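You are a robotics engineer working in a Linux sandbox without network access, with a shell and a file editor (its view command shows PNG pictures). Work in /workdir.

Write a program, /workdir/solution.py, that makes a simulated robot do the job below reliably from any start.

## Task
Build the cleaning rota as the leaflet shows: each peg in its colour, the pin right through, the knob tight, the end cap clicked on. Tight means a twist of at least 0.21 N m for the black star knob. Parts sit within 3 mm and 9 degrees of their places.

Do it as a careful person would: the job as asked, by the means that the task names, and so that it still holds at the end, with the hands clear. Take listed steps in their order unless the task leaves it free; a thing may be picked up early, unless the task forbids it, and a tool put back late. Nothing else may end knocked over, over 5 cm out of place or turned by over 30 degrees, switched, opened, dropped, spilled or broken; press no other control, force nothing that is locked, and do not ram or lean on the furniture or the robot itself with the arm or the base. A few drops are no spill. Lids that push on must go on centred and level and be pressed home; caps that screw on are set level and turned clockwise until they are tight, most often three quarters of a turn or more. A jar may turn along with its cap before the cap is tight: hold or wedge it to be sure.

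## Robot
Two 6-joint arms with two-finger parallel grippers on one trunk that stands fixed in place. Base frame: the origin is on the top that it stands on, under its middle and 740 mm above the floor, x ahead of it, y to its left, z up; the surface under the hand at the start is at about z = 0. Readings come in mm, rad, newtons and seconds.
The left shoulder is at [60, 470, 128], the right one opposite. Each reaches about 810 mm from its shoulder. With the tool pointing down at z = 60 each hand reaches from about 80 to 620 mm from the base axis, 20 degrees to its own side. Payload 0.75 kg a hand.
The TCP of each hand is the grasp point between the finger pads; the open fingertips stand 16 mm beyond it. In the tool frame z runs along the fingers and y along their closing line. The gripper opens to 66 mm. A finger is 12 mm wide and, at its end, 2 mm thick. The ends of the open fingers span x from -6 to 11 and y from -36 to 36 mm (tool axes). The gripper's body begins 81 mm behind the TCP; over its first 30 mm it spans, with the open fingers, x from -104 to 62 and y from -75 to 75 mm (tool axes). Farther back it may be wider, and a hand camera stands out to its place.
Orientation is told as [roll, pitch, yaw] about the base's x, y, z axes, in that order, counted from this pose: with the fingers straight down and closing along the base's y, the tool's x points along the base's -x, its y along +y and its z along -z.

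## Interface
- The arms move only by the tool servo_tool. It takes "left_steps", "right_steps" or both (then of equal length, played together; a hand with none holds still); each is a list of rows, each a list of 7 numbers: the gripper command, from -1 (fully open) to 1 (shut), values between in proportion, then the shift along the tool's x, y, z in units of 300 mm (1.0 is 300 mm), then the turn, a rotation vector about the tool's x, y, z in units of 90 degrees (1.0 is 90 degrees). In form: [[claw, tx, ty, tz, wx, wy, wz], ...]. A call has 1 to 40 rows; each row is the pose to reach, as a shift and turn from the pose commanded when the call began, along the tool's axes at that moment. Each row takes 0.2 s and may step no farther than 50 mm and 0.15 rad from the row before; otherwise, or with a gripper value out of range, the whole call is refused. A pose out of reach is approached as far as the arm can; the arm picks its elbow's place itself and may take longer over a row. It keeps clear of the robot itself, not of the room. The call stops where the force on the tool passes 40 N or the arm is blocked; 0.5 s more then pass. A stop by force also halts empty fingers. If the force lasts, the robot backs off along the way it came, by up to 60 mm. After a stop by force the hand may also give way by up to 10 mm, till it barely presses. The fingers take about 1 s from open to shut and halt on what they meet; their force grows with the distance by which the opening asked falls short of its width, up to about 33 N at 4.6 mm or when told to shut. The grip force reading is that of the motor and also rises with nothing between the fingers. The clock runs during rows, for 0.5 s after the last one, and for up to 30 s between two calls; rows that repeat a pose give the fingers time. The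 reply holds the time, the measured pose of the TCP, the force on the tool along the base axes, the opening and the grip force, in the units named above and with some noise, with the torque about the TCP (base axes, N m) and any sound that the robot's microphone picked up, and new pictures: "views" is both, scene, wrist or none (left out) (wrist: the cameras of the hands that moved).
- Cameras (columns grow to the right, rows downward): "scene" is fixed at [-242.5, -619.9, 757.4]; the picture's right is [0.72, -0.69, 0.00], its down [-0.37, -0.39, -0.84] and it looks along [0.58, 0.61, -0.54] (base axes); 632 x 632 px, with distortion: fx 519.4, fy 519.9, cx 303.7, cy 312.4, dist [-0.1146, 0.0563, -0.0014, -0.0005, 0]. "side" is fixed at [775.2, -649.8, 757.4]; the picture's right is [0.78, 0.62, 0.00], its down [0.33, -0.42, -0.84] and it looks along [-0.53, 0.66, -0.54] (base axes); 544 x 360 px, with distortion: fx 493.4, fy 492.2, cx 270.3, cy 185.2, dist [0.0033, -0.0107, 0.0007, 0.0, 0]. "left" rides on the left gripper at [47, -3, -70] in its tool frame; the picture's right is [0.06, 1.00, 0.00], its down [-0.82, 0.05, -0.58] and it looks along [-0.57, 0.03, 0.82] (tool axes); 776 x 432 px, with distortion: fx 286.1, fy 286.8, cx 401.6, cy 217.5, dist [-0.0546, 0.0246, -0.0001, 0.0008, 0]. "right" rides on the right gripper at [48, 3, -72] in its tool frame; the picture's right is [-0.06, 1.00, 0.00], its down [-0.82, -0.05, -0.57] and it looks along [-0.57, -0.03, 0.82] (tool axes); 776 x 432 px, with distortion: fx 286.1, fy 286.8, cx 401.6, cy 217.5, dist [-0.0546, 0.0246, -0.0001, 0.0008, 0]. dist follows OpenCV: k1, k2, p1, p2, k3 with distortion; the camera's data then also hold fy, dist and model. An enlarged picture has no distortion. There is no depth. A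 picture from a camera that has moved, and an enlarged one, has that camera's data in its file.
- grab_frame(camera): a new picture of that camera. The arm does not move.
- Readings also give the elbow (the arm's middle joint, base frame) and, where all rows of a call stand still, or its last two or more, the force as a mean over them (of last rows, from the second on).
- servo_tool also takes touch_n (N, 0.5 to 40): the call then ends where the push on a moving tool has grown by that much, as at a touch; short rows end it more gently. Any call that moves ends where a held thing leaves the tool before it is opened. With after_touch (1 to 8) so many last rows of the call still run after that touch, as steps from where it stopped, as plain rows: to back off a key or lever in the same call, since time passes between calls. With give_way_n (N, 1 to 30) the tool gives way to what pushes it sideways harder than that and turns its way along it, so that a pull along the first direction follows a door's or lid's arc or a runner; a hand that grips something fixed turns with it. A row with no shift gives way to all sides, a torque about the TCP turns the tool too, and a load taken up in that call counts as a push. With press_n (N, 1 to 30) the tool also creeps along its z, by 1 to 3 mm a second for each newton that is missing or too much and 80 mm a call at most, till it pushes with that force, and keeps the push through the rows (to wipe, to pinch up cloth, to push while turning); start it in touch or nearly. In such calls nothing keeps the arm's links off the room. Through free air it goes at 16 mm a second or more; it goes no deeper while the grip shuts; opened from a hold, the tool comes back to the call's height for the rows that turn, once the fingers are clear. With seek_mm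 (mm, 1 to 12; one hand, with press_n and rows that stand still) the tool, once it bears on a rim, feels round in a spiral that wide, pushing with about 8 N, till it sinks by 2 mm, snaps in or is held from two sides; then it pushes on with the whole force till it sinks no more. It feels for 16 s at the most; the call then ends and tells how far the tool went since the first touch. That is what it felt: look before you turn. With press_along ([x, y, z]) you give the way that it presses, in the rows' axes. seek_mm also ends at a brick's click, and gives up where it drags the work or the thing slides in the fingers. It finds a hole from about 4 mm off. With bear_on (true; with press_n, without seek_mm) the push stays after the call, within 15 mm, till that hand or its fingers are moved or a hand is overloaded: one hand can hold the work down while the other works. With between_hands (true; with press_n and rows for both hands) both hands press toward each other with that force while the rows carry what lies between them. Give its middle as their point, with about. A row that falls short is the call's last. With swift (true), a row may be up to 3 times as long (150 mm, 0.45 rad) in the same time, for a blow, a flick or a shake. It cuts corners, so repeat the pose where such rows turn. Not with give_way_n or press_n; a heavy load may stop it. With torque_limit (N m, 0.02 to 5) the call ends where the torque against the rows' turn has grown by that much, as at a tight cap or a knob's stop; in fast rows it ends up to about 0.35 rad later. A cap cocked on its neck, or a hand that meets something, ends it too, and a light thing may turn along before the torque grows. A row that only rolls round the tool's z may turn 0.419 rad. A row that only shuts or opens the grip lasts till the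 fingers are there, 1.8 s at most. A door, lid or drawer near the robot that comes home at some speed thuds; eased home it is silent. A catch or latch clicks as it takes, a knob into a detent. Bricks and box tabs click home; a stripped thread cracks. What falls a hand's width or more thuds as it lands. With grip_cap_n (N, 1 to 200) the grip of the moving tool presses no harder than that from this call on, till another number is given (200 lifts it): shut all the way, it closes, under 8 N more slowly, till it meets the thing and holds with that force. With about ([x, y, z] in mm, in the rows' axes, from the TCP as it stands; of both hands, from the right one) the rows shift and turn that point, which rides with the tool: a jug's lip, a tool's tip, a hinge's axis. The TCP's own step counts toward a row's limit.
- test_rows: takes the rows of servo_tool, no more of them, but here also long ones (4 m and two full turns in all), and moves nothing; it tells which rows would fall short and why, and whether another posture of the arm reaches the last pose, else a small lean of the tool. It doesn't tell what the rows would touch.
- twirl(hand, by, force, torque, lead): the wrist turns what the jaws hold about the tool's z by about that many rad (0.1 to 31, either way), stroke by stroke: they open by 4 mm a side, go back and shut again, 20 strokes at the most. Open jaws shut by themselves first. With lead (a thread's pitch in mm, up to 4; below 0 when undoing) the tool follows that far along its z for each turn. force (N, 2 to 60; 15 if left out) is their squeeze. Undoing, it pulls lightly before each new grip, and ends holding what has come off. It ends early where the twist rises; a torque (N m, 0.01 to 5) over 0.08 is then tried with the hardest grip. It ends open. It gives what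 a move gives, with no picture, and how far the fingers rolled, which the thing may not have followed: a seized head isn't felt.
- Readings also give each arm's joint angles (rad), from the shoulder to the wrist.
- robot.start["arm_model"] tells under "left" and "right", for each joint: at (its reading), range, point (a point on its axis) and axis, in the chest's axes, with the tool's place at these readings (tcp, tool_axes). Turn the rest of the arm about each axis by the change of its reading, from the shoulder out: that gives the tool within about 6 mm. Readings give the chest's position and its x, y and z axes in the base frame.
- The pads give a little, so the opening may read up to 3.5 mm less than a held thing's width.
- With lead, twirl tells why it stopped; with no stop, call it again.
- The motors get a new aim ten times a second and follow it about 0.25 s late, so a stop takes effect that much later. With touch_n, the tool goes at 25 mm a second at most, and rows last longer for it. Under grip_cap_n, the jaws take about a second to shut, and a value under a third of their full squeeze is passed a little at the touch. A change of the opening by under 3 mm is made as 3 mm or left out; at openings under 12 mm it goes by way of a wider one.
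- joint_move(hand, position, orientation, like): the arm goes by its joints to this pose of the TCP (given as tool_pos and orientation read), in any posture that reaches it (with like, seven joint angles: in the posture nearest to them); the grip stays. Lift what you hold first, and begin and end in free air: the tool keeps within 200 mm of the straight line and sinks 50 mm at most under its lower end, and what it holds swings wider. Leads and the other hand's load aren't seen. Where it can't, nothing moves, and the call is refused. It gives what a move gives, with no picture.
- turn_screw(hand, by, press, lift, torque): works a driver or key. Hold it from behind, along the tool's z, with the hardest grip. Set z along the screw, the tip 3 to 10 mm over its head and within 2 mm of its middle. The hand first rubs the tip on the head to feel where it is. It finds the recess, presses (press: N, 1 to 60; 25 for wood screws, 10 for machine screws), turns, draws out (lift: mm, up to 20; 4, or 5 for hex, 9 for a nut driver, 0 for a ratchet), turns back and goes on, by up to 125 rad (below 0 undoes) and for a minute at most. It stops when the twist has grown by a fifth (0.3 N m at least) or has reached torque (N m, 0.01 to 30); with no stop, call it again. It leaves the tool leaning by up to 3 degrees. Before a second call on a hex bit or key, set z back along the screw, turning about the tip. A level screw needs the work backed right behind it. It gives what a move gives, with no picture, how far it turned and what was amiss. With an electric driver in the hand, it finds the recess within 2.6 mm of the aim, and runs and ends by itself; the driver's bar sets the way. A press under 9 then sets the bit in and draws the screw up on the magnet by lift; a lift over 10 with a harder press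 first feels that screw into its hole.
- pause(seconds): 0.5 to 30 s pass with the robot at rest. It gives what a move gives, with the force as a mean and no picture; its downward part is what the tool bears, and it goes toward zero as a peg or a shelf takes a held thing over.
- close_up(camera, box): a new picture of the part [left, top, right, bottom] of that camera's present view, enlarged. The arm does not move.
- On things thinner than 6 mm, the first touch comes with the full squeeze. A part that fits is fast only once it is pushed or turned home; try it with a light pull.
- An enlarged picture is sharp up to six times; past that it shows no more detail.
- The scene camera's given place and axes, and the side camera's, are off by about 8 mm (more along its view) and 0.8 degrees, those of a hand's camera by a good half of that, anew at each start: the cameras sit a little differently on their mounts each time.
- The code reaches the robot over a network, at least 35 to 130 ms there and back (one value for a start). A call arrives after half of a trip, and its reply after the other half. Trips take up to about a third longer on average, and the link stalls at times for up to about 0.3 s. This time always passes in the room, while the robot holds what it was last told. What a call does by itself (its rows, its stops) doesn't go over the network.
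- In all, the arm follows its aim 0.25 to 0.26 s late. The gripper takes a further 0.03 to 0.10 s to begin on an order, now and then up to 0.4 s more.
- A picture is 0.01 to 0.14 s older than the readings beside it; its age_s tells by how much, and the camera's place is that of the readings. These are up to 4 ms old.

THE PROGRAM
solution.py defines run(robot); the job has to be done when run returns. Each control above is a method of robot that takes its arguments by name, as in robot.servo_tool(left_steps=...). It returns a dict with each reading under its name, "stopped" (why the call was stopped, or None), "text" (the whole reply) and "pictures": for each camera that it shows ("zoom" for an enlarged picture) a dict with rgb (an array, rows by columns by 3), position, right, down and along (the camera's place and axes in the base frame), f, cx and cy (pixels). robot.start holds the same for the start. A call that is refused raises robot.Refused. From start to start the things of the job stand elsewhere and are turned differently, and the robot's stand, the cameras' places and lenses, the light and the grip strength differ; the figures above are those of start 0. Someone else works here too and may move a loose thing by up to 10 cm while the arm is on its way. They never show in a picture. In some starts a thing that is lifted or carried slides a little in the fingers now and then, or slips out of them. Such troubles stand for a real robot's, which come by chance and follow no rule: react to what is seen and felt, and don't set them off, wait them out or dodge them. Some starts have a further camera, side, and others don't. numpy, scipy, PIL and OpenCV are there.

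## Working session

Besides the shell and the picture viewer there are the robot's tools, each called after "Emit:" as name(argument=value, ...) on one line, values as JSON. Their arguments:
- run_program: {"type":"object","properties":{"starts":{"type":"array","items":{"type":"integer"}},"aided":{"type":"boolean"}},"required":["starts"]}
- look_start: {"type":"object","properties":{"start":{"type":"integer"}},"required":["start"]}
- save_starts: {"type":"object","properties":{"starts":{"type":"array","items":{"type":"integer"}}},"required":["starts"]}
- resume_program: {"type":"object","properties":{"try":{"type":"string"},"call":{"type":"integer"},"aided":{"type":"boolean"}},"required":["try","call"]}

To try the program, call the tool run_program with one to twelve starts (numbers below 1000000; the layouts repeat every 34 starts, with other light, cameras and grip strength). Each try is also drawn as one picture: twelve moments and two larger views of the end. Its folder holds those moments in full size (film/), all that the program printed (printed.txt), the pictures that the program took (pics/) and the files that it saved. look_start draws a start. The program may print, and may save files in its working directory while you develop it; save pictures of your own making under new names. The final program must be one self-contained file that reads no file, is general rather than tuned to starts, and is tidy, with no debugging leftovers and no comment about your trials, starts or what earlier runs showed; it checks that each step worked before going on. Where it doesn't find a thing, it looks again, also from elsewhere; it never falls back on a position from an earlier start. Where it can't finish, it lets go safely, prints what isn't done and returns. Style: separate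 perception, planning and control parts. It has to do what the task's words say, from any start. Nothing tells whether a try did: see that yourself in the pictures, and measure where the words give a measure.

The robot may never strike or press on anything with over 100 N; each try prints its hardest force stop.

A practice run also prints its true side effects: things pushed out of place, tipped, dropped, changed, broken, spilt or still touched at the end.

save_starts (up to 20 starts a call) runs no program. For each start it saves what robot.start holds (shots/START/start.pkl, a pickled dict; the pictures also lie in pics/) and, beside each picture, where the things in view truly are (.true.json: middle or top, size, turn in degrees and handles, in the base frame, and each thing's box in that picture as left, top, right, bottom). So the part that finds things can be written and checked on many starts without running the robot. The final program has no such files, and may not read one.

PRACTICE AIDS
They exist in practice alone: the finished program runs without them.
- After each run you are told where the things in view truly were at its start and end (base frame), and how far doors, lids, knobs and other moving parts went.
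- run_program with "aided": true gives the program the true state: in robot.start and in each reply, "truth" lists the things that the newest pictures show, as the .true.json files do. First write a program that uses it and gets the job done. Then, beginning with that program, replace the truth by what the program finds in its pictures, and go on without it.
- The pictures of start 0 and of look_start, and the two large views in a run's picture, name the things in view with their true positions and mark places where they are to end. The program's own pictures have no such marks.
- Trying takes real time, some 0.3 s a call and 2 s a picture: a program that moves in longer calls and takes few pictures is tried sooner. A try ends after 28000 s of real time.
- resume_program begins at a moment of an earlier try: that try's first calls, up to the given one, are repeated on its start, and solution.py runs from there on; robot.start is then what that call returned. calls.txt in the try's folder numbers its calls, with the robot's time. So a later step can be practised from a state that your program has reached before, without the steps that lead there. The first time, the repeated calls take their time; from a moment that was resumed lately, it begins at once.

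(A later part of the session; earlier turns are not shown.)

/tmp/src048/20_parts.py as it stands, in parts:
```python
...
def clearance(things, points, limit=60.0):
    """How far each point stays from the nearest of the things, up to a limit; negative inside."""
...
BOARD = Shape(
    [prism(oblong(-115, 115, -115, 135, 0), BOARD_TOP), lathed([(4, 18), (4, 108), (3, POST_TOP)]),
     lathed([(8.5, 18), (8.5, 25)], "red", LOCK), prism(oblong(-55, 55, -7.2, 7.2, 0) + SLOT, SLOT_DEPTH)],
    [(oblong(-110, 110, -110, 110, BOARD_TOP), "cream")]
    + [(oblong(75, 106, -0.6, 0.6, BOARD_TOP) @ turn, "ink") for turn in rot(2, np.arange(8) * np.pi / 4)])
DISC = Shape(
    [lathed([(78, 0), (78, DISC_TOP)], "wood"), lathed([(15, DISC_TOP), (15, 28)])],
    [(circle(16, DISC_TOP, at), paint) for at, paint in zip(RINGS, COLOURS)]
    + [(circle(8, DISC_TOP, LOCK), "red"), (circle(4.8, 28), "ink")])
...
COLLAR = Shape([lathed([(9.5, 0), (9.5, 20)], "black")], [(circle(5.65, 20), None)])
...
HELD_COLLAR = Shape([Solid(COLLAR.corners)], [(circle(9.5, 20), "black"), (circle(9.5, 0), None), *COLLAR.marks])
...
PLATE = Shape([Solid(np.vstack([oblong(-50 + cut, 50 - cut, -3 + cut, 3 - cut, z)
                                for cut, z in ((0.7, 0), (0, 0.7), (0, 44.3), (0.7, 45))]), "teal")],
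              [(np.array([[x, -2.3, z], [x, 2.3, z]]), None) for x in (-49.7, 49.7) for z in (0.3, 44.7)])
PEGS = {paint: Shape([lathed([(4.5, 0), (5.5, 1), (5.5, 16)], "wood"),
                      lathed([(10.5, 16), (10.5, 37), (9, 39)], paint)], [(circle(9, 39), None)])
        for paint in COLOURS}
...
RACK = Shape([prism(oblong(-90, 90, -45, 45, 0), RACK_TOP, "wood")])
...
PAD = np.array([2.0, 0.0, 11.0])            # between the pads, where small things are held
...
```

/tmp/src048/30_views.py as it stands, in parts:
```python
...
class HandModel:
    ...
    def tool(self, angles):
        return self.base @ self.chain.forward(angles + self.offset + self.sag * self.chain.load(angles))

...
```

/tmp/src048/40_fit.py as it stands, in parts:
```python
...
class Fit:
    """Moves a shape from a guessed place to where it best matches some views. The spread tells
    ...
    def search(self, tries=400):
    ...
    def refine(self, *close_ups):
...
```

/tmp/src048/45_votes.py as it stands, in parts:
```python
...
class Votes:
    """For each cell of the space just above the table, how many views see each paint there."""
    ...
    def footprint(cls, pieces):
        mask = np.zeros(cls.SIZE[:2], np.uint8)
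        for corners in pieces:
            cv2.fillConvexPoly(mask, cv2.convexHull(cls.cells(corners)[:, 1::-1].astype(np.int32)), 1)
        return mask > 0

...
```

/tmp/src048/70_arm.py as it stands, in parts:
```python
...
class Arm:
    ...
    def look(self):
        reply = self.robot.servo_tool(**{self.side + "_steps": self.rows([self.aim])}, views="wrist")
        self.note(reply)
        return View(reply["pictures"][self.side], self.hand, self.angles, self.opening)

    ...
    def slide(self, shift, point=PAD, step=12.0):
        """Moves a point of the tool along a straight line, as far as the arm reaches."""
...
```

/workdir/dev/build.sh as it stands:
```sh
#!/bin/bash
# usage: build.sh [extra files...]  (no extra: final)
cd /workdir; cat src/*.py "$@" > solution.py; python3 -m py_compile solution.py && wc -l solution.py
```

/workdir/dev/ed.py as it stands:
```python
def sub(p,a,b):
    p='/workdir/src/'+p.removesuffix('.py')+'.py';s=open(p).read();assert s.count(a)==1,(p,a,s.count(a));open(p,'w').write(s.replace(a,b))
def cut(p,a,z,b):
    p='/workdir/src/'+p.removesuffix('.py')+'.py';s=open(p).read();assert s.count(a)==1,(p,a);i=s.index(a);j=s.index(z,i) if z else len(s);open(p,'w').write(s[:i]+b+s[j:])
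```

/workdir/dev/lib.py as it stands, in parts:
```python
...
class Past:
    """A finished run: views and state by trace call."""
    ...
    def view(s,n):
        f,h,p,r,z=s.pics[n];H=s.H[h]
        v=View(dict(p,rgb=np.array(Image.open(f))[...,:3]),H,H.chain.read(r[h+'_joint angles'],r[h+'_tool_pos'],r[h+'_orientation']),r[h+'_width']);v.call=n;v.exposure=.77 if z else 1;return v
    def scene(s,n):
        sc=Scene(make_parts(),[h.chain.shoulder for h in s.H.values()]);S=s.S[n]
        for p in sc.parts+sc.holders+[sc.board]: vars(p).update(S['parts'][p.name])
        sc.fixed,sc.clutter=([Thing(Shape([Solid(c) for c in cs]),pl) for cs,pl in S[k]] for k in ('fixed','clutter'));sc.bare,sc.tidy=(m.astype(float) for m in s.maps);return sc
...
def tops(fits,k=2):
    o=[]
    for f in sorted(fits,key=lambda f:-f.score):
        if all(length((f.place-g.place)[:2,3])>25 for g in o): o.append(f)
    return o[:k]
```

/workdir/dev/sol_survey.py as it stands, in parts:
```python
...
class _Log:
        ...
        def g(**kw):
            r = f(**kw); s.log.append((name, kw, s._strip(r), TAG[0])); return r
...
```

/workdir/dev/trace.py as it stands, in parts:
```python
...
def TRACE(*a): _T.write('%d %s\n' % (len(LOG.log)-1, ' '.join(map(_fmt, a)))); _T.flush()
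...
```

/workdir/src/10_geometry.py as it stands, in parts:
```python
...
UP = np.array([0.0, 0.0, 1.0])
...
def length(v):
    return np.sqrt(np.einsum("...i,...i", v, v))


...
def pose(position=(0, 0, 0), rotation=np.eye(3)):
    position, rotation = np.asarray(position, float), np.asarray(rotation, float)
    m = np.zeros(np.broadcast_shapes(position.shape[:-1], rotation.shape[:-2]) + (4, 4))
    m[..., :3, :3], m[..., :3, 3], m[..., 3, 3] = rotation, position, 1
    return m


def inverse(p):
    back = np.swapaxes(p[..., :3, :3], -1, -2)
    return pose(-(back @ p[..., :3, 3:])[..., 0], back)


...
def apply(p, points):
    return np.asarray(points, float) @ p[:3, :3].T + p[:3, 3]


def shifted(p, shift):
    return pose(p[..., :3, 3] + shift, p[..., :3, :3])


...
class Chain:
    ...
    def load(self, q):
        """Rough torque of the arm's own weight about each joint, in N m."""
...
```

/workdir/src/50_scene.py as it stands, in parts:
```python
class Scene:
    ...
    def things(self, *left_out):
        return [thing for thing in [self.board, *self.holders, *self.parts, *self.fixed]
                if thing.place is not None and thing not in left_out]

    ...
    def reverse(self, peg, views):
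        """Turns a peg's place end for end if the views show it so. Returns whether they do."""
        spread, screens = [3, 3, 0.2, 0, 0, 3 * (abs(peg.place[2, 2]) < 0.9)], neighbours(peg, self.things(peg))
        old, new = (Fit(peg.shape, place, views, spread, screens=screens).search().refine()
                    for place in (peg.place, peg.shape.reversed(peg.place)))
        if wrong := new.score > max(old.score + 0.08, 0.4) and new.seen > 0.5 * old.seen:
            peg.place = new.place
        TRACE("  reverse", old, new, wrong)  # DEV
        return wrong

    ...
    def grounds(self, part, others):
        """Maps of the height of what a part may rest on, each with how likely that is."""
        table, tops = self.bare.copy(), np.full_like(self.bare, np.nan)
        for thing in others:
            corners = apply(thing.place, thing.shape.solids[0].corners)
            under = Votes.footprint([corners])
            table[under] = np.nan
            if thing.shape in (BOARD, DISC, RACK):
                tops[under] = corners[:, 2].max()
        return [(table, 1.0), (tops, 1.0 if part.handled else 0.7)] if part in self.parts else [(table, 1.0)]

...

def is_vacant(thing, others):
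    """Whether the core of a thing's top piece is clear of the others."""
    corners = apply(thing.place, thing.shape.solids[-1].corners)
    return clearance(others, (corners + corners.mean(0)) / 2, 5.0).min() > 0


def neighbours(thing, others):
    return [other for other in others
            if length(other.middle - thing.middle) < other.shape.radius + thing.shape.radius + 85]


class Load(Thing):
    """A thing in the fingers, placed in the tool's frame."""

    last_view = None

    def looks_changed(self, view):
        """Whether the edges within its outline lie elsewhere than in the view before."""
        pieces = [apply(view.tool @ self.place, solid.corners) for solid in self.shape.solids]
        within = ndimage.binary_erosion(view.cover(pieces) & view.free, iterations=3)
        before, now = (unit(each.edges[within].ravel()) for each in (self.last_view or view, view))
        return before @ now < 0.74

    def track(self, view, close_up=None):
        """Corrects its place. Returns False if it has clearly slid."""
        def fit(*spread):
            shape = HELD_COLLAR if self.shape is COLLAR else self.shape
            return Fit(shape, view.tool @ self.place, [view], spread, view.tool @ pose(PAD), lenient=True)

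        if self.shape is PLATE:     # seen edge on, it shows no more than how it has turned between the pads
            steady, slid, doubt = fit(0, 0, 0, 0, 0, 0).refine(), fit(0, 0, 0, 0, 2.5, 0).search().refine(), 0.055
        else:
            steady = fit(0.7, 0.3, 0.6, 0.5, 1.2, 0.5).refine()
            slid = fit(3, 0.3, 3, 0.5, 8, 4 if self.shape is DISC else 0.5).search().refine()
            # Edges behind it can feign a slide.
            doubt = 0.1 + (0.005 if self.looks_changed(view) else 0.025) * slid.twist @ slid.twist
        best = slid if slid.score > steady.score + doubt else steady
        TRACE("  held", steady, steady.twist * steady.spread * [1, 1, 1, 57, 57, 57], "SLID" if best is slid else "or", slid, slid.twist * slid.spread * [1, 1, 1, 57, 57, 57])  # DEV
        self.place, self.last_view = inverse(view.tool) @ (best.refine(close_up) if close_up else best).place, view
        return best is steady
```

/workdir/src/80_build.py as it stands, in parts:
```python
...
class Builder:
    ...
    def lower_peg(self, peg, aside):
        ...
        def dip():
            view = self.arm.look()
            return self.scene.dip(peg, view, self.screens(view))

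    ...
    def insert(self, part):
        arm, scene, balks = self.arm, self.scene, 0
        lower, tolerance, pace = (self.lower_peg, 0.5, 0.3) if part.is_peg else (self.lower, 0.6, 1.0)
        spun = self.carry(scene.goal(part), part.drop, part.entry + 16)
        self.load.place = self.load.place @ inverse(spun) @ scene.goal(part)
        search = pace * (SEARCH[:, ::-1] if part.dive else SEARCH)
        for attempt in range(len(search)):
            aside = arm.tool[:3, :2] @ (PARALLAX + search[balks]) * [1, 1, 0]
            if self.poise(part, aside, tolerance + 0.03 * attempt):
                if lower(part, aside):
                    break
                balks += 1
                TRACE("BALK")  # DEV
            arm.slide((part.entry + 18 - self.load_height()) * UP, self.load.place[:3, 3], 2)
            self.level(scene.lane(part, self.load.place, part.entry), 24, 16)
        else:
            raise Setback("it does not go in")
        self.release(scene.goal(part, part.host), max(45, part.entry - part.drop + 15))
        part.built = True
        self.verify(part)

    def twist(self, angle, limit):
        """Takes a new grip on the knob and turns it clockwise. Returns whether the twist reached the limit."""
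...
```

```bash
cd /workdir; cat src/40_fit.py; cat src/20_parts.py; cat src/25_kit.py
```

```text
# ======================================================================================
# Perception: fitting a shape's edges to views
# ======================================================================================

class Outline:
    """Points along those edges of a shape that a view can show, with their outward normals."""

    def __init__(self, shape, place, view, screens=(), lenient=False):
        spacing = 3 * length(apply(place, shape.middle) - view.eye) / view.focal[0]
        points, tangents, paints = shape.rims(place, view.project, spacing)
        seen = read_at(view.free, view.project(points)) & (view.depth(points) > 30)
        seen[seen] = ~shape.hides(place, view.eye, points[seen], -0.2)
        for thing in screens:
            seen[seen] = ~thing.shape.hides(thing.place, view.eye, points[seen], 1.0)
        self.view, self.points, self.paints, self.share = view, points[seen], paints[seen], seen.mean()
        along = unit(view.project(self.points + 0.1 * unit(tangents[seen])) - view.project(self.points))
        self.normals = along[:, ::-1] * [-1, 1]
        if lenient:
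            plain = (np.minimum(*self.sides(view.project(self.points))) < 0.5) | (UNPAINTED[self.paints] > 0)
            self.points, self.paints, self.normals = self.points[plain], self.paints[plain], self.normals[plain]

    def sides(self, pixels):
        """How like each edge's paint the picture is just inside and just outside of it."""
        return [LIKENESS[self.paints, read_at(self.view.labels, pixels + step * self.normals)] for step in (-2.0, 2.5)]

    def support(self, points):
        """From 0 to 1: how well the picture shows the right edge at each of the moved points."""
        pixels, (nx, ny) = self.view.project(points), self.normals.T
        edge = (read_at(self.view.edges, pixels) * np.c_[nx * nx - ny * ny, 2 * nx * ny]).sum(-1).clip(0) / 127
        return (0.25 + 0.75 * edge) * (0.25 + 0.75 * self.painted(pixels))

    def painted(self, pixels):
        return np.maximum(np.subtract(*self.sides(pixels)), UNPAINTED[self.paints])

    def offsets(self, reach):
        """How far out along its normal each edge shows in the picture, and how surely."""
        steps = np.arange(-reach - 0.5, reach + 0.6, 0.5)
        pixels = self.view.project(self.points) + steps[:, None, None] * self.normals
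        across = self.normals[:, ::-1] * [-1, 1]
        profile = np.mean([cv2.remap(self.view.rgb, (pixels + k * across).astype(np.float32), None,
                                     cv2.INTER_CUBIC) for k in (-1, 0, 1)], 0)
        slope = 2 * ndimage.gaussian_filter1d(profile, 1.3, 0, 1, mode="nearest") / (profile.mean((0, 2))[:, None] + 30)
        strength = length(slope) * (slope.sum(-1) * SHADE[self.paints] >= 0)
        low, peak, high = strength[:-2], strength[1:-1], strength[2:]
        merit = ((peak > low) & (peak >= high)) * peak ** 2 / (peak ** 2 + 0.06 ** 2) \
            * (0.3 + 0.7 * self.painted(pixels[1:-1]))
        best = (merit * np.exp(-(steps[1:-1, None] / reach) ** 2)).argmax(0), np.arange(len(self.points))
        fine = 0.25 * (high - low)[best] / np.maximum((2 * peak - low - high)[best], 1e-6)
        return steps[1:-1][best[0]] + fine.clip(-0.5, 0.5), merit[best]


class Fit:
    """Moves a shape from a guessed place to where it best matches some views. The spread tells
    how far it may shift along, and turn about, the axes of a frame, by default one at its middle.
    A lenient fit leaves out the edges that lie before something of the same colour."""

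    def __init__(self, shape, place, views, spread, frame=None, screens=(), lenient=False):
        self.shape, self.guess, self.screens, self.lenient = shape, place, screens, lenient
        self.spread, middle = np.r_[spread[:3], np.radians(spread[3:])], apply(place, shape.middle)
        self.frame, self.twist = pose(middle) if frame is None else frame, np.zeros(6)
        merits = [view.shows(middle, shape.radius) / length(view.eye - middle) for view in views]
        self.views = [views[k] for k in np.argsort(merits)[-7:]]

    def placed(self, twist):
        twist = twist * self.spread
        move = pose(twist[..., :3], Rotation.from_rotvec(twist[..., 3:]).as_matrix())
        return self.frame @ move @ inverse(self.frame) @ self.guess

    @property
    def place(self):
        return trued(self.placed(self.twist))

    def outlines(self):
        outlines = [Outline(self.shape, self.place, view, self.screens, self.lenient) for view in self.views]
        return [outline for outline in outlines if len(outline.points) > 5]

    def search(self, tries=400):
        chance = np.random.default_rng(0)
        for width in (1.0, 0.4, 0.15):
            twists = self.twist + width * np.vstack([np.zeros(6), chance.normal(size=(tries, 6))])
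            moves, total = self.placed(twists) @ inverse(self.place), np.zeros(len(twists))
            for outline in self.outlines():
                total += outline.support(outline.points @ moves[:, :3, :3].transpose(0, 2, 1)
                                         + moves[:, None, :3, 3]).sum(1)
            self.twist = twists[total.argmax()] * (self.spread > 0)
        return self

    def refine(self, *close_ups):
        self.views = [*self.views, *close_ups]
        for reach in (3.5, 2.5, 2.0):
            moves = self.placed(self.twist + 1e-3 * np.eye(6)) @ inverse(self.place)
            slopes, offsets, merits = [np.zeros((0, 7))], [[]], [[]]
            for outline in self.outlines():
                pixels = outline.view.project(outline.points)
                shifts = [outline.view.project(apply(move, outline.points)) - pixels for move in moves]
                # The last unknown is by how much blur and glare swell all the edges.
                slopes.append(np.c_[1e3 * (shifts * outline.normals).sum(-1).T, np.full(len(pixels), 0.2)])
                offset, merit = outline.offsets(reach)
                offsets.append(offset)
                merits.append(merit)
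            slopes, offsets, merits = map(np.concatenate, (slopes, offsets, merits))
            change = np.zeros(7)
            for scale in (reach / 2, reach / 3, 0.6, 0.6):
                weighted = slopes.T * 3 * merits / (1 + ((offsets - slopes @ change) / scale) ** 2) ** 1.5
                change = np.linalg.solve(weighted @ slopes + np.eye(7), weighted @ offsets - np.r_[self.twist, 0])
            self.twist = self.twist + change[:6]
        outlines = self.outlines()
        self.seen = sum(outline.share for outline in outlines)
        self.score = sum(o.share * o.support(o.points).mean() for o in outlines) / (self.seen + 0.02)
        return self


# ======================================================================================
# The kit: shapes in their built attitude, with the origin at the foot of the axis
# ======================================================================================

class Solid:
    """A convex piece of a shape. Only painted pieces are looked for in pictures."""

    def __init__(self, corners, paint=None):
        self.hull, self.paint = ConvexHull(corners), paint
        self.corners = self.hull.points[self.hull.vertices]
        self.planes = np.unique(self.hull.equations.round(5), axis=0).T.astype(np.float32)

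    def beyond(self, points):
        return points @ self.planes[:3] + self.planes[3]

    def hides(self, eye, points, margin):
        """Whether the piece, grown by the margin, lies between the eye and each point."""
        here, there = self.beyond(points) - margin, self.beyond(eye) - margin
        crossing = here / (here - there + 1e-9)
        return (np.where(here >= there, crossing, 0).max(1, initial=0)
                < np.where(here < there, crossing, 1).min(1, initial=1))

    def skin(self, spacing):
        """Points all over the surface."""
        points = []
        for face in self.hull.points[self.hull.simplices]:
            a, b, c = np.roll(face, 1 - length(face - np.roll(face, -1, 0)).argmin(), 0)
            side = np.linspace(b, c, int(2 * length(c - b) / spacing) + 2)
            points.append(np.linspace(side, a, int(2 * length(side - a).max() / spacing) + 2).reshape(-1, 3))
        points = np.vstack([self.corners] + points)
        return points[np.unique(points // spacing, axis=0, return_index=True)[1]]


class Shape:
    """Convex pieces, and marks on them: anticlockwise loops, each with the paint inside it."""

    def __init__(self, solids, marks=(), spacing=3.0):
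        self.solids, self.marks, self.spacing = solids, list(marks), spacing
        self.corners = np.vstack([solid.corners for solid in solids])
        self.middle = (self.corners.min(0) + self.corners.max(0)) / 2
        self.radius = length(self.corners - self.middle).max()
        self.height = self.corners[:, 2].max()

    def skin(self):
        return np.vstack([solid.skin(self.spacing) for solid in self.solids])

    def rims(self, place, project, spacing):
        """Points, directions and paints along the marks and round the painted pieces as seen."""
        loops = [(apply(place, loop), paint) for loop, paint in self.marks]
        for solid in self.solids:
            if solid.paint:
                corners = apply(place, solid.corners)
                rim = cv2.convexHull(project(corners).astype(np.float32), None, True, False)
                loops.append((corners[rim[:, 0]], solid.paint))
        found = []
        for loop, paint in loops:
            sides = np.diff(loop, axis=0, append=loop[:1])
            run = np.r_[0, np.cumsum(length(sides))]
            count = int(min(max(run[-1] / spacing, 8), 120))
            share, side = np.modf(np.interp((np.arange(count) + 0.5) / count * run[-1], run, range(len(run))))
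            side = side.astype(int)
            found.append((loop[side] + share[:, None] * sides[side], sides[side], [PAINTS.index(paint)] * count))
        return map(np.concatenate, zip(*found))

    def resting(self, tilt):
        """The pose in which the shape rests on level ground, tilted by so many degrees."""
        rotation = rot(0, np.radians(tilt))
        return pose(-(rotation @ self.middle) * [1, 1, 0] - (self.corners @ rotation[2]).min() * UP, rotation)

    def lowest(self, place):
        return apply(place, self.corners)[:, 2].min()

    def reversed(self, place):
        """The place turned end for end about the top piece, on the same ground."""
        new = place @ turned(np.eye(4), rot(0, np.pi), self.solids[-1].corners.mean(0))
        return shifted(new, (self.lowest(place) - self.lowest(new)) * UP)

    def hides(self, place, eye, points, margin):
        """Whether the shape, at this place, lies between the eye and each point."""
        middle = apply(place, self.middle) - eye
        hidden = middle @ middle - (unit(points - eye) @ middle) ** 2 < (self.radius + 2) ** 2
        if hidden.any():
            eye, points = ((spot - place[:3, 3]) @ place[:3, :3] for spot in (eye, points[hidden]))
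            hidden[hidden] = np.any([solid.hides(eye, points, margin) for solid in self.solids], 0)
        return hidden


class Thing:
    def __init__(self, shape, place=np.eye(4)):
        self.shape, self.place = shape, place

    @property
    def middle(self):
        return apply(self.place, self.shape.middle)


def clearance(things, points, limit=60.0):
    """How far each point stays from the nearest of the things, up to a limit; negative inside."""
    flat = points.reshape(-1, 3)
    gaps, low, high = np.full(len(flat), limit), flat.min(0, initial=1e9), flat.max(0, initial=-1e9)
    for thing in things:
        corners = apply(thing.place, thing.shape.corners)
        first, last = corners.min(0) - limit, corners.max(0) + limit
        if (first < high).all() and (last > low).all():
            near = np.flatnonzero(flat[:, 2] < last[2])
            for axis in (1, 0):
                near = near[abs(flat[near, axis] - (first + last)[axis] / 2) < (last - first)[axis] / 2]
            local = apply(inverse(thing.place), flat[near]).astype(np.float32)
            gaps[near] = np.min([gaps[near]] + [solid.beyond(local).max(1) for solid in thing.shape.solids], 0)
    return gaps.reshape(points.shape[:-1])


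def circle(radius, z, at=(0, 0)):
    angles = np.linspace(0, 2 * np.pi, 8 * int(2.5 + radius / 8), endpoint=False)
    return rot(2, angles) @ [radius, 0, 0] + [at[0], at[1], z]


def oblong(x0, x1, y0, y1, z):
    return np.array([[x0, y0, z], [x1, y0, z], [x1, y1, z], [x0, y1, z]], float)


def lathed(profile, paint=None, at=(0, 0)):
    return Solid(np.vstack([circle(radius, z, at) for radius, z in profile]), paint)


def prism(foot, height, paint=None):
    return Solid(np.vstack([foot, foot + height * UP]), paint)


COLOURS = ["red", "orange", "yellow", "green", "blue", "purple", "black", "white"]
BOARD_TOP, DISC_TOP, POST_TOP, RACK_TOP, BLOCK_TOP = 18.0, 12.0, 110.0, 22.0, 30.0
LOCK = np.array([0.0, -33.0, 0.0])
SLOT = np.array([0.0, 123.0, BOARD_TOP])
SLOT_DEPTH = 10.0
RINGS = rot(2, np.radians(67.5 - 45 * np.arange(8))) @ [58.0, 0.0, 0.0]
RACK_HOLES = np.array([(x, y, 6.0) for x in (-69, -23, 23, 69) for y in (-24, 24)])
ARROW = np.array([[11, 13, 0], [-11, 13, 0], [-11, -40, 0], [0, -62, 0], [11, -40, 0]], float)

BOARD = Shape(
    [prism(oblong(-115, 115, -115, 135, 0), BOARD_TOP), lathed([(4, 18), (4, 108), (3, POST_TOP)]),
     lathed([(8.5, 18), (8.5, 25)], "red", LOCK), prism(oblong(-55, 55, -7.2, 7.2, 0) + SLOT, SLOT_DEPTH)],
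    [(oblong(-110, 110, -110, 110, BOARD_TOP), "cream")]
    + [(oblong(75, 106, -0.6, 0.6, BOARD_TOP) @ turn, "ink") for turn in rot(2, np.arange(8) * np.pi / 4)])
DISC = Shape(
    [lathed([(78, 0), (78, DISC_TOP)], "wood"), lathed([(15, DISC_TOP), (15, 28)])],
    [(circle(16, DISC_TOP, at), paint) for at, paint in zip(RINGS, COLOURS)]
    + [(circle(8, DISC_TOP, LOCK), "red"), (circle(4.8, 28), "ink")])
SPACER = Shape([lathed([(16, 0), (16, 8)])], [(circle(16, 8), "white"), (circle(16, 0), None), (circle(5.65, 8), None)])
POINTER = Shape([prism(ARROW, 8, "red")], [(circle(4.9, 8), None), (circle(4.9, 8, LOCK), None)])
PIN = Shape([lathed([(3.2, 0), (4, 1), (4, 43)], "steel"), lathed([(7.85, 57), (5.9, 59)], "steel"),
             lathed([(7.85, 43), (7.85, 57)], "steel")], [(circle(5.9, 59), None)])
COLLAR = Shape([lathed([(9.5, 0), (9.5, 20)], "black")], [(circle(5.65, 20), None)])
# From close by, the collar's glossy wall mirrors what is round it, and only its rims show.
HELD_COLLAR = Shape([Solid(COLLAR.corners)], [(circle(9.5, 20), "black"), (circle(9.5, 0), None), *COLLAR.marks])
KNOB = Shape([lathed([(9, 0), (9, 5.5)]), lathed([(14.6, 5.5), (14.6, 15)], "black")], [(circle(4.2, 15), "ink")])
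CAP = Shape([lathed([(8, 0), (8, 11.4), (5.6, 15.3)], "blue")], [(circle(4.2, 0)[::-1], "ink")])
PLATE = Shape([Solid(np.vstack([oblong(-50 + cut, 50 - cut, -3 + cut, 3 - cut, z)
                                for cut, z in ((0.7, 0), (0, 0.7), (0, 44.3), (0.7, 45))]), "teal")],
              [(np.array([[x, -2.3, z], [x, 2.3, z]]), None) for x in (-49.7, 49.7) for z in (0.3, 44.7)])
PEGS = {paint: Shape([lathed([(4.5, 0), (5.5, 1), (5.5, 16)], "wood"),
                      lathed([(10.5, 16), (10.5, 37), (9, 39)], paint)], [(circle(9, 39), None)])
        for paint in COLOURS}
PEG_HOLE = Shape([lathed([(6.5, 4), (6.5, 16)])], [(circle(6.5, 16), None)])
RACK = Shape([prism(oblong(-90, 90, -45, 45, 0), RACK_TOP, "wood")])
STAND = Shape([prism(oblong(-58, 58, -18, 18, 0), 8, "wood"), prism(oblong(-58, 58, -7.5, 7.5, 8), 10)])
STAND_WITH_PLATE = Shape(STAND.solids + [prism(oblong(-50, 50, -3, 3, 8), 45, "teal")])
BLOCK = Shape([prism(oblong(-25, 25, -20, 20, 0), BLOCK_TOP, "wood")], [(circle(4.6, BLOCK_TOP), "ink")])
BLOCK_HOLE = Shape([Solid(BLOCK.corners)], BLOCK.marks)

# Sections of a finger, in tool axes: z, lowest and highest x, inner and outer y past half the opening.
FINGER = np.array([[16, -3, 7, 0.5, 2.5], [0, -8, 11.5, 0.5, 8], [-25, -18, 17.5, 2.5, 19],
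                   [-36, -23, 20, 3.5, 25], [-45, -28, 28, 4, 29], [-58, -28, 28, 5, 29],
                   [-74, -21, 20, 5, 29]])

PAD = np.array([2.0, 0.0, 11.0])            # between the pads, where small things are held
FINGER_TIP = np.array([2.0, 0.0, 16.0])     # between the middles of the fingers' ends
FINGER_END = np.array([0.0, 0.0, 16.0])     # on the axis of the last joint, level with the fingers' ends


def finger_pieces(opening):
    sections = np.array([[[(x, side * (y + opening / 2), z) for x in (x0, x1) for y in (y0, y1)]
                          for z, x0, x1, y0, y1 in FINGER] for side in (-1, 1)])
    return np.concatenate([sections[:, 1:], sections[:, :-1]], 2).reshape(-1, 8, 3)


SEATS = {"rack": RACK_HOLES, "stand": [8 * UP], "block": [5.5 * UP]}
TIGHT = 0.21            # N m
THREAD = 0.2            # mm that the knob sinks per rad
LOBE = np.pi / 4        # from one grip on the star knob to the next


@dataclasses.dataclass(eq=False)
class Part(Thing):
    name: str
    shape: Shape
    tilts: tuple = (0,)                 # attitudes that it may be found in, in degrees from upright
    holder: str = None                  # the holder that is made for it
    goal: tuple = (0, 0, 0)             # its built place, on the board
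    entry: float = 0.0                  # how far above that place it begins to engage
    drop: float = 0.0                   # how far above that place it is let go
    dive: float = 0.0                   # the angle by which it goes in corner first
    guides: tuple = ("board",)          # what takes it, and what else it passes through
    width: float = 0.0                  # between the fingers
    hold: tuple = (0, 0, 0)             # the lowest point that the fingertips reach
    lead: float = 0.0                   # how far from there, toward the hand's camera, it is taken
    pitch: int = 30                     # by how many degrees the fingers may point off its axis
    yaws: tuple = ()                    # the closing directions that suit it, unless it is round
    play: tuple = (0.7, 0.7, 1.5, 1.5, 1.5, 1.5)    # how it may shift and turn (degrees) once it is built
    care: float = 0.1                   # how much it matters that the arm moves exactly to fit it
    match: float = 0.25                 # the least score of a fit that shows it in its built place
    place: np.ndarray = None
    handled: bool = False               # it has been picked up
    built: bool = False                 # it sits on the board
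    done: bool = False                  # and is fastened, if it has to be
    clicked: bool = False               # it was heard to snap home
    setbacks: int = 0
    refuted: tuple = ()                 # spots where a closer look did not show it

    @property
    def postures(self):
        return [self.shape.resting(tilt) for tilt in self.tilts]

    @property
    def is_peg(self):
        return self.holder == "rack"

    @property
    def host(self):
        return self.guides[0]

    @property
    def captive(self):
        """Whether it goes in too deep to be jolted out again."""
        return self.entry > 20

    def doubts(self, spot):
        return sum(length((spot - refuted)[..., :2]) < 12 for refuted in self.refuted)


def make_parts():
    """The parts in the leaflet's order."""
    pegs = [Part(paint + " peg", PEGS[paint], (0, 90, 180), "rack", ring + 22 * UP, entry=16, drop=1.4,
                 guides=("disc",), width=21, hold=21 * UP, pitch=180, care=1) for paint, ring in zip(COLOURS, RINGS)]
    return [
        Part("spacer", SPACER, goal=18 * UP, entry=92, drop=14, width=32, hold=1.2 * UP, match=0.15),
        Part("disc", DISC, goal=26 * UP, entry=84, drop=1, width=29, hold=14 * UP, pitch=15,
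             yaws=tuple(np.arange(22.5, 360, 45)), play=(0.8, 0.8, 0.7, 0.2, 0.2, 2.5), match=0.4),
        Part("pointer", POINTER, goal=54 * UP, entry=56, drop=0.3, width=22, hold=(0, -16, 1.2), yaws=(90, -90),
             play=(0.6, 0.6, 1, 3.5, 1.5, 3.5)),
        Part("pin", PIN, (84.5, 180, 38, 60), "block", LOCK + 19 * UP, entry=43, drop=6,
             guides=("board", "disc", "pointer"), width=16, hold=44.5 * UP, pitch=137),
        *pegs,
        Part("collar", COLLAR, (0, 90), goal=62 * UP, entry=48, drop=4, width=19, hold=4 * UP, pitch=137),
        Part("knob", KNOB, (0, 90), goal=82 * UP, entry=28, drop=8, width=29, hold=2.5 * UP, pitch=60,
             play=(0.5, 0.5, 3, 1, 1, 0)),
        Part("cap", CAP, (0, 90, 180), goal=101.5 * UP, entry=8.5, drop=1.5, width=16, hold=2 * UP, pitch=143),
        Part("plate", PLATE, (0, 90), "stand", SLOT, entry=15, drop=1, dive=0.1,
             width=6, hold=27 * UP, lead=14, pitch=45, yaws=(0, 180))]
```

```bash
cd /workdir/dev; cat t155.py; echo ------; cat t154.py; echo -----; cat lib.py; echo ----; cat ed.py; echo ----; cat t82.py
```

```text
from lib import *
# pegs: gain of a vertical slide fit in the views taken while lowering
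A=[]
for run in sys.argv[1:]:
    P=Past(run);prev=None
    for t in P.T:
        n=int(t[0]);S=P.S.get(n)
        if t[1]=='held' : prev=P.view(n-P.pics[n][4])
        if t[1]!='dip' : continue
        sh=PEGS[S['load'][0].split()[0]];v=P.view(n);ld=Load(sh,S['load'][1]);ld.last_view=prev;ch=ld.looks_changed(v);prev=v;o=[]
        for dz in (0,2.5):
            a=Fit(sh,shifted(v.tool@ld.place,dz*UP),[v],[.2,.2,.2,0,0,0],lenient=True).refine();g=Fit(sh,a.place,[v],[0,0,3,0,0,0],lenient=True).search(40).refine();o+=[g.score-a.score,3*g.twist[2]]
        A.append([ch,*o])
        if ch or o[0]>0.06: print(run[-3:],n,S['load'][0][:3],int(ch),'%.2f %.1f'%tuple(o[:2]),end=' | ')
A=np.array(A);print('\n',len(A),np.percentile(A[:,1],[50,90,99]).round(2),np.percentile(A[:,3],[1,10,50]).round(2),np.percentile(A[:,4],[1,10,50,90,99]).round(1))
------
from lib import *
# plate: perturb the belief by a slide or a turn; which 1-dof fit wins?
for run in sys.argv[1:]:
    P=Past(run);k_=0
    for t in P.T:
        n=int(t[0])
        if t[1]=='PLATE': k_=0
        S=P.S.get(n)
        if t[1]!='held' or not S or not S['load'] or S['load'][0]!='plate' : continue
        k_+=1
        if k_==1: first=next(P.S[k]['load'][1] for k in range(n-3,n+1) if k in P.S and P.S[k]['load'])
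        if k_>2: continue
        v=P.view(n-P.pics[n][4]);fr=v.tool@pose(PAD);o=[]
        for nm,m in (('none',np.eye(4)),('z3',pose([0,0,-3])),('z6',pose([0,0,-6])),('r4',turned(np.eye(4),rot(1,.07),PAD)),('r-4',turned(np.eye(4),rot(1,-.07),PAD))):
            A=Fit(PLATE,v.tool@m@first,[v],[0,.5,0,.7,0,.7],fr,lenient=True).refine()
            F=Fit(PLATE,A.place,[v],[0,0,0,0,2.5,0],fr,lenient=True).search(60).refine()
            G=Fit(PLATE,A.place,[v],[0,0,3,0,0,0],fr,lenient=True).search(60).refine()
            o.append('%s r%+.0f:%+.2f z%+.0f:%+.2f'%(nm,2.5*F.twist[4],F.score-A.score,3*G.twist[2],G.score-A.score))
        print(run[-3:],n,' | '.join(o).replace('0.','.'))
-----
import glob,os,sys,time
def TRACE(*a): pass
for f in sorted(glob.glob('/workdir/src/*.py')): exec(compile(open(f).read(),f,'exec'))
from common import *
np.set_printoptions(precision=2,suppress=True,linewidth=170)
def mkhands(d):
    H={}
    for h in ('left','right'):
        c=Chain(d['arm_model'][h],d['chest position'])
        q=c.read(d[h+'_joint angles'],d[h+'_tool_pos'],d[h+'_orientation']);p=d['pictures'][h]
        H[h]=HandModel(c,inverse(c.forward(q))@pose(p['position'],Rotation.from_matrix(np.c_[p['right'],p['down'],p['along']]).as_matrix()))
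    return H
def loadrun(run,tags=None):
    L=pickle.load(open(f'/workdir/runs/{run}/log.pkl','rb'));H=mkhands(L[0][2])
    files={c:sorted(glob.glob(f'/workdir/runs/{run}/pics/*_{c}.png'),key=lambda f:int(os.path.basename(f).split('_')[0])) for c in ('left','right','zoom','scene','side')}
    V=[];last=None
    for c in files:
        k=sum(c in r['pictures'] for _,_,r,_ in L);files[c]=files[c][len(files[c])-k:] if k else []
    for n,(name,kw,r,tag) in enumerate(L):
        if 'left_tool_pos' in r: last=r
        for c,p in r['pictures'].items():
            f=files[c].pop(0) if files[c] else None;h=kw['camera'] if c=='zoom' else c
            if f and h in H and (tags is None or tag in tags) and name!='start':
                q=H[h].chain.read(last[h+'_joint angles'],last[h+'_tool_pos'],last[h+'_orientation'])
                v=View(dict(p,rgb=np.array(Image.open(f))[...,:3]),H[h],q,last[h+'_width']);v.tag=tag;v.side=h;v.file=f;v.call=n;v.zoom=c=='zoom';v.exposure=.77 if v.zoom else 1;V.append(v)
    return L,H,V
class Past:
    """A finished run: views and state by trace call."""
    def __init__(s,run):
        s.run=run;s.L=pickle.load(open(f'/workdir/runs/{run}/log.pkl','rb'));s.S=pickle.load(open(f'/workdir/runs/{run}/state.pkl','rb'));s.maps=s.S.pop('maps');s.H=mkhands(s.L[0][2])
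        for h,(e,t) in zip(s.H.values(),s.S[max(s.S)]['hands']): h.adjust(e);h.table=t
        files={c:sorted(glob.glob(f'/workdir/runs/{run}/pics/*_{c}.png'),key=lambda f:int(os.path.basename(f).split('_')[0])) for c in ('left','right','zoom')}
        for c in files:
            k=sum(c in r['pictures'] for _,_,r,_ in s.L[1:]);files[c]=files[c][len(files[c])-k:] if k else []
        s.pics={};last=None
        for n,(name,kw,r,tag) in list(enumerate(s.L))[1:]:
            if 'left_tool_pos' in r: last=r
            for c,p in r['pictures'].items():
                if c in files: s.pics[n]=(files[c].pop(0),kw['camera'] if c=='zoom' else c,p,last,c=='zoom')
        s.T=[l.split() for l in open(f'/workdir/runs/{run}/trace.txt') if l[:1].isdigit()]
    def view(s,n):
        f,h,p,r,z=s.pics[n];H=s.H[h]
        v=View(dict(p,rgb=np.array(Image.open(f))[...,:3]),H,H.chain.read(r[h+'_joint angles'],r[h+'_tool_pos'],r[h+'_orientation']),r[h+'_width']);v.call=n;v.exposure=.77 if z else 1;return v
    def scene(s,n):
        sc=Scene(make_parts(),[h.chain.shoulder for h in s.H.values()]);S=s.S[n]
        for p in sc.parts+sc.holders+[sc.board]: vars(p).update(S['parts'][p.name])
        sc.fixed,sc.clutter=([Thing(Shape([Solid(c) for c in cs]),pl) for cs,pl in S[k]] for k in ('fixed','clutter'));sc.bare,sc.tidy=(m.astype(float) for m in s.maps);return sc
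def drawfit(fit,v,size=384,zoom=1.3):
    m=apply(fit.place,fit.shape.middle);c=v.project(m);r=min(330,max(20,zoom*fit.shape.radius*v.focal[0]/max(v.depth(m),30)));k=size/2/r
    im=cv2.warpAffine(v.rgb,np.array([[k,0,size/2-k*c[0]],[0,k,size/2-k*c[1]]]),(size,size),flags=cv2.INTER_CUBIC)
    for p in v.project(Outline(fit.shape,fit.place,v,fit.screens).points): cv2.circle(im,tuple(int(a) for a in np.rint((p-c)*k+size/2)),0 if k<1.5 else 1,(255,0,255),-1)
    return im
def surveys(*pats):
    """run[:k] patterns -> (Past, call, views, scene, truth by name)"""
    L=[]
    for pat in pats:
        pat,_,ks=pat.partition(':')
        L+=[(os.path.basename(os.path.dirname(d)),ks or '0') for d in sorted(glob.glob('/workdir/runs/%s/state.pkl'%pat))]
    k0=os.environ.get('HALF')
    for run,ks in (L if k0 is None else L[int(k0)::2]):
        P=Past(run);sv=[(int(t[0]),int(t[2])) for t in P.T if t[1]=='SURVEY']
        for k,(n,m) in enumerate(sv):
            if ks!='a' and str(k) not in ks: continue
            T={t['name']:t for j in range(n+1) for t in P.L[j][2].get('truth',[])}
            yield P,n,[P.view(j) for j in [j for j in P.pics if j<=n][-m:]],P.scene(min(j for j in P.S if j>=n and P.S[j]['parts']['board']['place'] is not None)),T
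def tops(fits,k=2):
    o=[]
    for f in sorted(fits,key=lambda f:-f.score):
        if all(length((f.place-g.place)[:2,3])>25 for g in o): o.append(f)
    return o[:k]
----
def sub(p,a,b):
    p='/workdir/src/'+p.removesuffix('.py')+'.py';s=open(p).read();assert s.count(a)==1,(p,a,s.count(a));open(p,'w').write(s.replace(a,b))
def cut(p,a,z,b):
    p='/workdir/src/'+p.removesuffix('.py')+'.py';s=open(p).read();assert s.count(a)==1,(p,a);i=s.index(a);j=s.index(z,i) if z else len(s);open(p,'w').write(s[:i]+b+s[j:])
----
from lib import *
# replays the survey that ends at a trace call; compares with the truth
for a in sys.argv[1:]:
    run,n=a.split(':');P=Past(run);n=int(n)
    sv=[(int(t[0]),int(t[2])) for t in P.T if t[1]=='SURVEY' and int(t[0])<=n][-1]
    V=[P.view(k) for k in [k for k in P.pics if k<=sv[0]][-sv[1]:]];I=[P.view(k) for k in P.pics if sv[0]<k<=n]
    sc=P.scene(sv[0]);t0=time.time();s0=P.scene([int(t[0]) for t in P.T if t[1]=='SPACER'][0]);sc.foreign=ndimage.binary_dilation(Votes.footprint([t.shape.corners for t in s0.clutter]),iterations=2)
    if I: sc.track(sc.board,I);print('astray',[p.name for p in sc.review(I)])
    votes=Votes(V);votes.views=V+I;sc.take_stock(votes);T={}
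    for k in range(n+1):
        for t in P.L[k][2].get('truth',[]): T[t['name']]=t
    for p in sc.parts:
        if p.done or not p.handled: continue
        t=[t for k,t in T.items() if all(w in k for w in p.name.split())]
        print(' ',p.name,'built'*bool(p.built),None if p.place is None else '%.2f %s t%d'%(p.score,p.middle.round(),np.degrees(angle_of(p.place[2,2]))),'| true',t and (t[0]['centre'],t[0]['tilt']))
        if p.name[:3] in os.environ.get('SHOW',''): print('      ',' '.join('%.2f(%d,%d,%d t%d<%d)'%(f.score,*apply(f.place,p.shape.middle),np.degrees(angle_of(f.place[2,2])),np.degrees(angle_of(f.guess[2,2]))) for q,f in sc.fits if q is p))
    print('%.0f s'%(time.time()-t0))
```

```bash
cd /workdir/dev; cat > t156.py <<'E'
from lib import *
# pegs: gain of a vertical slide fit against a fixed reference, in the views taken while lowering
A=[]
for run in sys.argv[1:]:
    P=Past(run)
    for t in P.T:
        n=int(t[0]);S=P.S.get(n)
        if t[1]!='dip' : continue
        sh=PEGS[S['load'][0].split()[0]];v=P.view(n);o=[]
        for dz in (0,2,3.5):
            pl=shifted(v.tool@S['load'][1],dz*UP)
            a=Fit(sh,pl,[v],[0]*6,lenient=True).refine();g=Fit(sh,pl,[v],[0,0,3,0,0,0],lenient=True).search(40).refine();o+=[g.score-a.score,3*g.twist[2]]
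        A.append(o)
        if o[0]>0.08: print(run[-3:],n,S['load'][0][:3],'%.2f %.1f'%tuple(o[:2]),end=' | ')
A=np.array(A);print('\n',len(A))
for k in range(6): print(k,np.percentile(A[:,k],[0,1,10,50,90,99,100]).round(2))
E
time python3 t156.py $(cd ../runs; ls -d 048*)
```

```text
184 329 red 0.55 -3.1 | 184 331 red 0.54 -3.1 | 184 333 red 0.52 -3.1 | 184 335 red 0.53 -3.1 | 184 337 red 0.49 -3.1 | 184 339 red 0.50 -3.1 | 184 341 red 0.48 -3.1 | 184 343 red 0.46 -3.1 | 
 490
0 [-0.1  -0.07 -0.01  0.    0.01  0.49  0.55]
1 [-3.15 -3.13 -0.04  0.02  0.11  0.35  0.36]
2 [0.02 0.05 0.32 0.46 0.54 0.58 0.63]
3 [-5.15 -5.13 -2.04 -1.98 -1.89 -1.64 -1.53]
4 [0.08 0.13 0.35 0.47 0.55 0.59 0.63]
5 [-6.65 -6.63 -3.54 -3.48 -3.39 -3.12 -2.95]
real	0m45.135s
user	0m46.019s
sys	0m0.652s
```

```bash
cd /workdir/dev; python3 t154.py 048_start173 048_start185 048_start195 048_start198 048_start200 | cut -c1-200
```

```text
173 876 none r-0:+.03 z-0:+.02 | z3 r-1:+.02 z+3:+.15 | z6 r-0:-.01 z+6:+.21 | r4 r-4:+.17 z+4:+.05 | r-4 r+4:+.17 z+3:+.14
173 878 none r-0:+.02 z-0:+.02 | z3 r+3:+.11 z+3:+.19 | z6 r+6:+.10 z+6:+.23 | r4 r-4:+.11 z+2:+.02 | r-4 r+4:+.19 z+3:+.12
185 960 none r+1:+.04 z+0:+.05 | z3 r+6:+.05 z+3:+.13 | z6 r-1:+.01 z+6:+.12 | r4 r-3:+.05 z-2:+.00 | r-4 r+5:+.14 z+2:+.10
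185 963 none r+0:+.03 z+0:+.02 | z3 r-2:+.03 z+3:+.10 | z6 r+4:+.04 z+6:+.13 | r4 r-4:+.04 z-2:+.03 | r-4 r+4:+.10 z+2:+.07
195 1013 none r+0:-.01 z+0:-.00 | z3 r-1:+.06 z+3:+.17 | z6 r-1:+.04 z+6:+.19 | r4 r-4:+.09 z+4:+.05 | r-4 r+4:+.06 z+4:+.17
195 1015 none r-0:-.00 z+0:+.00 | z3 r+3:+.09 z+3:+.17 | z6 r-1:+.02 z+6:+.22 | r4 r-4:+.04 z+1:+.02 | r-4 r+4:+.08 z+4:+.15
198 832 none r-0:+.01 z-0:+.00 | z3 r+2:+.02 z+1:+.06 | z6 r+2:+.04 z+6:+.06 | r4 r-4:+.08 z-0:-.01 | r-4 r+4:+.06 z+4:+.01
198 835 none r+1:+.05 z-1:+.02 | z3 r+2:+.08 z+2:+.10 | z6 r+3:+.02 z+5:+.09 | r4 r-3:+.15 z+0:+.01 | r-4 r+4:+.08 z+4:+.03
198 853 none r+1:+.02 z+1:+.06 | z3 r+4:+.07 z+4:+.05 | z6 r+0:+.00 z-0:-.02 | r4 r-0:+.01 z+0:+.00 | r-4 r+5:+.03 z+0:+.00
198 856 none r+1:+.03 z+1:+.03 | z3 r-0:+.03 z+4:+.09 | z6 r+0:+.01 z+2:+.04 | r4 r-2:+.02 z+1:+.02 | r-4 r+5:+.06 z+4:+.06
198 1082 none r+0:+.02 z+0:+.03 | z3 r-0:+.01 z+3:+.08 | z6 r-1:+.05 z+0:+.02 | r4 r-4:+.05 z+0:+.01 | r-4 r+4:+.06 z+4:+.01
198 1084 none r+0:+.01 z+0:+.01 | z3 r-0:+.02 z+0:+.01 | z6 r-1:+.02 z+0:+.01 | r4 r-4:+.05 z+0:-.00 | r-4 r+4:+.16 z-0:-.01
200 1048 none r+0:+.04 z+0:+.05 | z3 r-0:-.00 z+3:-.01 | z6 r-1:+.05 z+1:+.02 | r4 r-3:+.02 z-0:-.00 | r-4 r-0:+.01 z-0:+.02
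200 1051 none r+0:+.04 z+1:+.04 | z3 r+0:+.00 z-0:-.00 | z6 r-0:+.02 z-0:+.02 | r4 r-4:+.03 z-0:-.01 | r-4 r-0:-.00 z-2:+.00
200 1070 none r+0:+.04 z+0:+.03 | z3 r+3:+.06 z+3:+.13 | z6 r-0:-.00 z+6:+.12 | r4 r-3:+.08 z+0:+.00 | r-4 r+4:-.02 z-0:-.00
200 1072 none r+0:+.04 z+0:+.03 | z3 r+3:+.12 z+3:+.12 | z6 r+6:+.15 z+6:+.20 | r4 r-4:+.09 z-4:+.04 | r-4 r+4:+.03 z+4:+.20
200 1273 none r-0:+.04 z-0:+.00 | z3 r-1:+.06 z+3:+.18 | z6 r+0:+.01 z+6:+.20 | r4 r-4:+.16 z+1:+.02 | r-4 r+4:+.08 z+3:+.12
200 1275 none r-0:+.02 z-0:+.02 | z3 r+3:+.08 z+3:+.11 | z6 r+6:+.15 z+6:+.24 | r4 r-4:+.16 z-4:+.07 | r-4 r+4:+.06 z+3:+.12
200 1535 none r-0:-.01 z-0:+.00 | z3 r+3:+.10 z+3:+.14 | z6 r+6:+.18 z+6:+.23 | r4 r-4:+.03 z+2:-.00 | r-4 r+4:-.04 z+3:+.12
200 1537 none r-0:+.01 z-0:+.02 | z3 r+3:+.08 z+3:+.14 | z6 r+6:+.17 z+6:+.23 | r4 r-4:+.10 z-4:+.05 | r-4 r+4:+.01 z+4:+.17
```

```bash
cd /workdir/dev; cat > e_.py <<'E'
from ed import *
cut('50_scene','    last_view = None\n','    def looks_changed','    last_view, jolted = None, False\n\n')
cut('50_scene','''    def track(self, view, close_up=None):
        """Corrects its place. Returns False''',None,'''    def fit(self, view, spread, place=None):
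        shape, place = HELD_COLLAR if self.shape is COLLAR else self.shape, self.place if place is None else place
        return Fit(shape, view.tool @ place, [view], spread, view.tool @ pose(PAD), lenient=True)

    def track(self, view, close_up=None):
        """Corrects its place. Returns False if it has clearly slid."""
        if self.shape is PLATE:
            # Seen edge on, it hardly shows whether it has turned or sunk. A jolt would have turned it.
            steady = self.fit(view, [0, 0.5, 0, 0.7, 0, 0.7]).refine()
            ways = [[0, 0, 0, 0, 2.5, 0]] + [[0, 0, 3, 0, 0, 0]] * (not self.jolted)
            slid = max((self.fit(view, way, inverse(view.tool) @ steady.place).search().refine() for way in ways),
                       key=lambda fit: fit.score)
            doubt = 0.055 if length(slid.twist) > 0.45 else 1
        else:
            steady = self.fit(view, [0.7, 0.3, 0.6, 0.5, 1.2, 0.5]).refine()
            slid = self.fit(view, [3, 0.3, 3, 0.5, 8, 4 if self.shape is DISC else 0.5]).search().refine()
            # Edges behind it can feign a slide.
            doubt = 0.1 + (0.005 if self.looks_changed(view) else 0.025) * slid.twist @ slid.twist
        best = slid if slid.score > steady.score + doubt else steady
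        TRACE("  held", steady, steady.twist * steady.spread * [1, 1, 1, 57, 57, 57], "SLID" if best is slid else "or", slid, slid.twist * slid.spread * [1, 1, 1, 57, 57, 57])  # DEV
        self.place, self.last_view = inverse(view.tool) @ (best.refine(close_up) if close_up else best).place, view
        return best is steady

    def track_height(self, view):
        """Corrects its place if it has clearly sunk between the pads."""
        still, sunk = (Fit(self.shape, view.tool @ self.place, [view], [0, 0, spread, 0, 0, 0], lenient=True)
                       .search(40).refine() for spread in (0, 3))
        if sunk.score > still.score + 0.15:
            TRACE("  SUNK", still, sunk, 3 * sunk.twist[2])  # DEV
            self.place = inverse(view.tool) @ sunk.place
''')
sub('80_build','''            view = self.arm.look()
            return self.scene.dip''','''            self.load.track_height(view := self.arm.look())
            return self.scene.dip''')
sub('80_build','''                balks += 1
''','''                balks, self.load.jolted = balks + 1, True
''')
cut('50_scene','def is_vacant(thing, others):','def neighbours','''def is_vacant(thing, others):
    """Whether the core of a thing's top piece, or of all its pieces if it lies level, is clear of the others."""
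    solids = thing.shape.solids if abs(thing.place[2, 2]) < 0.3 else thing.shape.solids[-1:]
    cores = np.vstack([(solid.corners + solid.corners.mean(0)) / 2 for solid in solids])
    return clearance(others, apply(thing.place, cores), 5.0).min() > 0


''')
sub('50_scene','''        if wrong := new.score > max(old.score + 0.08, 0.4) and new.seen > 0.5 * old.seen:
            peg.place = new.place
''','''        wrong = new.score > max(old.score + 0.08, 0.4) and new.seen > 0.5 * old.seen
        if wrong := wrong and is_vacant(new, self.things(peg)):
            peg.place = new.place
''')
sub('50_scene','''            corners = apply(thing.place, thing.shape.solids[0].corners)
            under = Votes.footprint([corners])
            table[under] = np.nan
            if thing.shape in (BOARD, DISC, RACK):
                tops[under] = corners[:, 2].max()
''','''            for solid in thing.shape.solids[::3 if thing.shape is BOARD else 9]:
                corners = apply(thing.place, solid.corners)
                under = Votes.footprint([corners])
                table[under] = np.nan
                if thing.shape in (BOARD, DISC, RACK):
                    tops[under] = corners[:, 2].max()
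''')
E
python3 e_.py; cd ..; bash dev/build.sh dev/trace.py dev/xlib.py; cd dev; SHOW=whi python3 t82.py 048_start184:417 2>&1 | cut -c1-400; SHOW=yel python3 t82.py 048_start193:996 2>&1 | cut -c1-400
```

```text
2262 solution.py
astray []
  red peg built 0.96 [371. 339.  41.] t0 | true ([367.0, 342.0, 41.0], 0)
  green peg  0.79 [155. 347.  10.] t90 | true ([151.0, 347.0, 11.0], 90)
  white peg  0.67 [438. 387.  38.] t90 | true ([433.0, 390.0, 38.0], 90)
       0.67(437,386,38 t90<90) 0.17(143,346,19 t0<0) 0.27(453,387,19 t180<180) 0.24(362,396,48 t89<90) 0.26(133,340,10 t89<90) 0.39(427,389,33 t31<0) 0.51(371,161,25 t0<0)
9 s
astray []
  orange peg  0.22 [303. 302.  49.] t89 | true ([-1491.0, -1144.0, -729.0], 90)
  yellow peg  0.63 [275. 328.  48.] t89 | true ([279.0, 327.0, 48.0], 90)
       0.63(274,328,47 t89<90) 0.29(276,334,57 t180<180) 0.32(270,308,48 t90<90)
  black peg  0.65 [219. 577.  10.] t89 | true ([225.0, 576.0, 11.0], 90)
  knob built 0.76 [288. 360.  89.] t1 | true ([292.0, 359.0, 89.0], 0)
8 s
```

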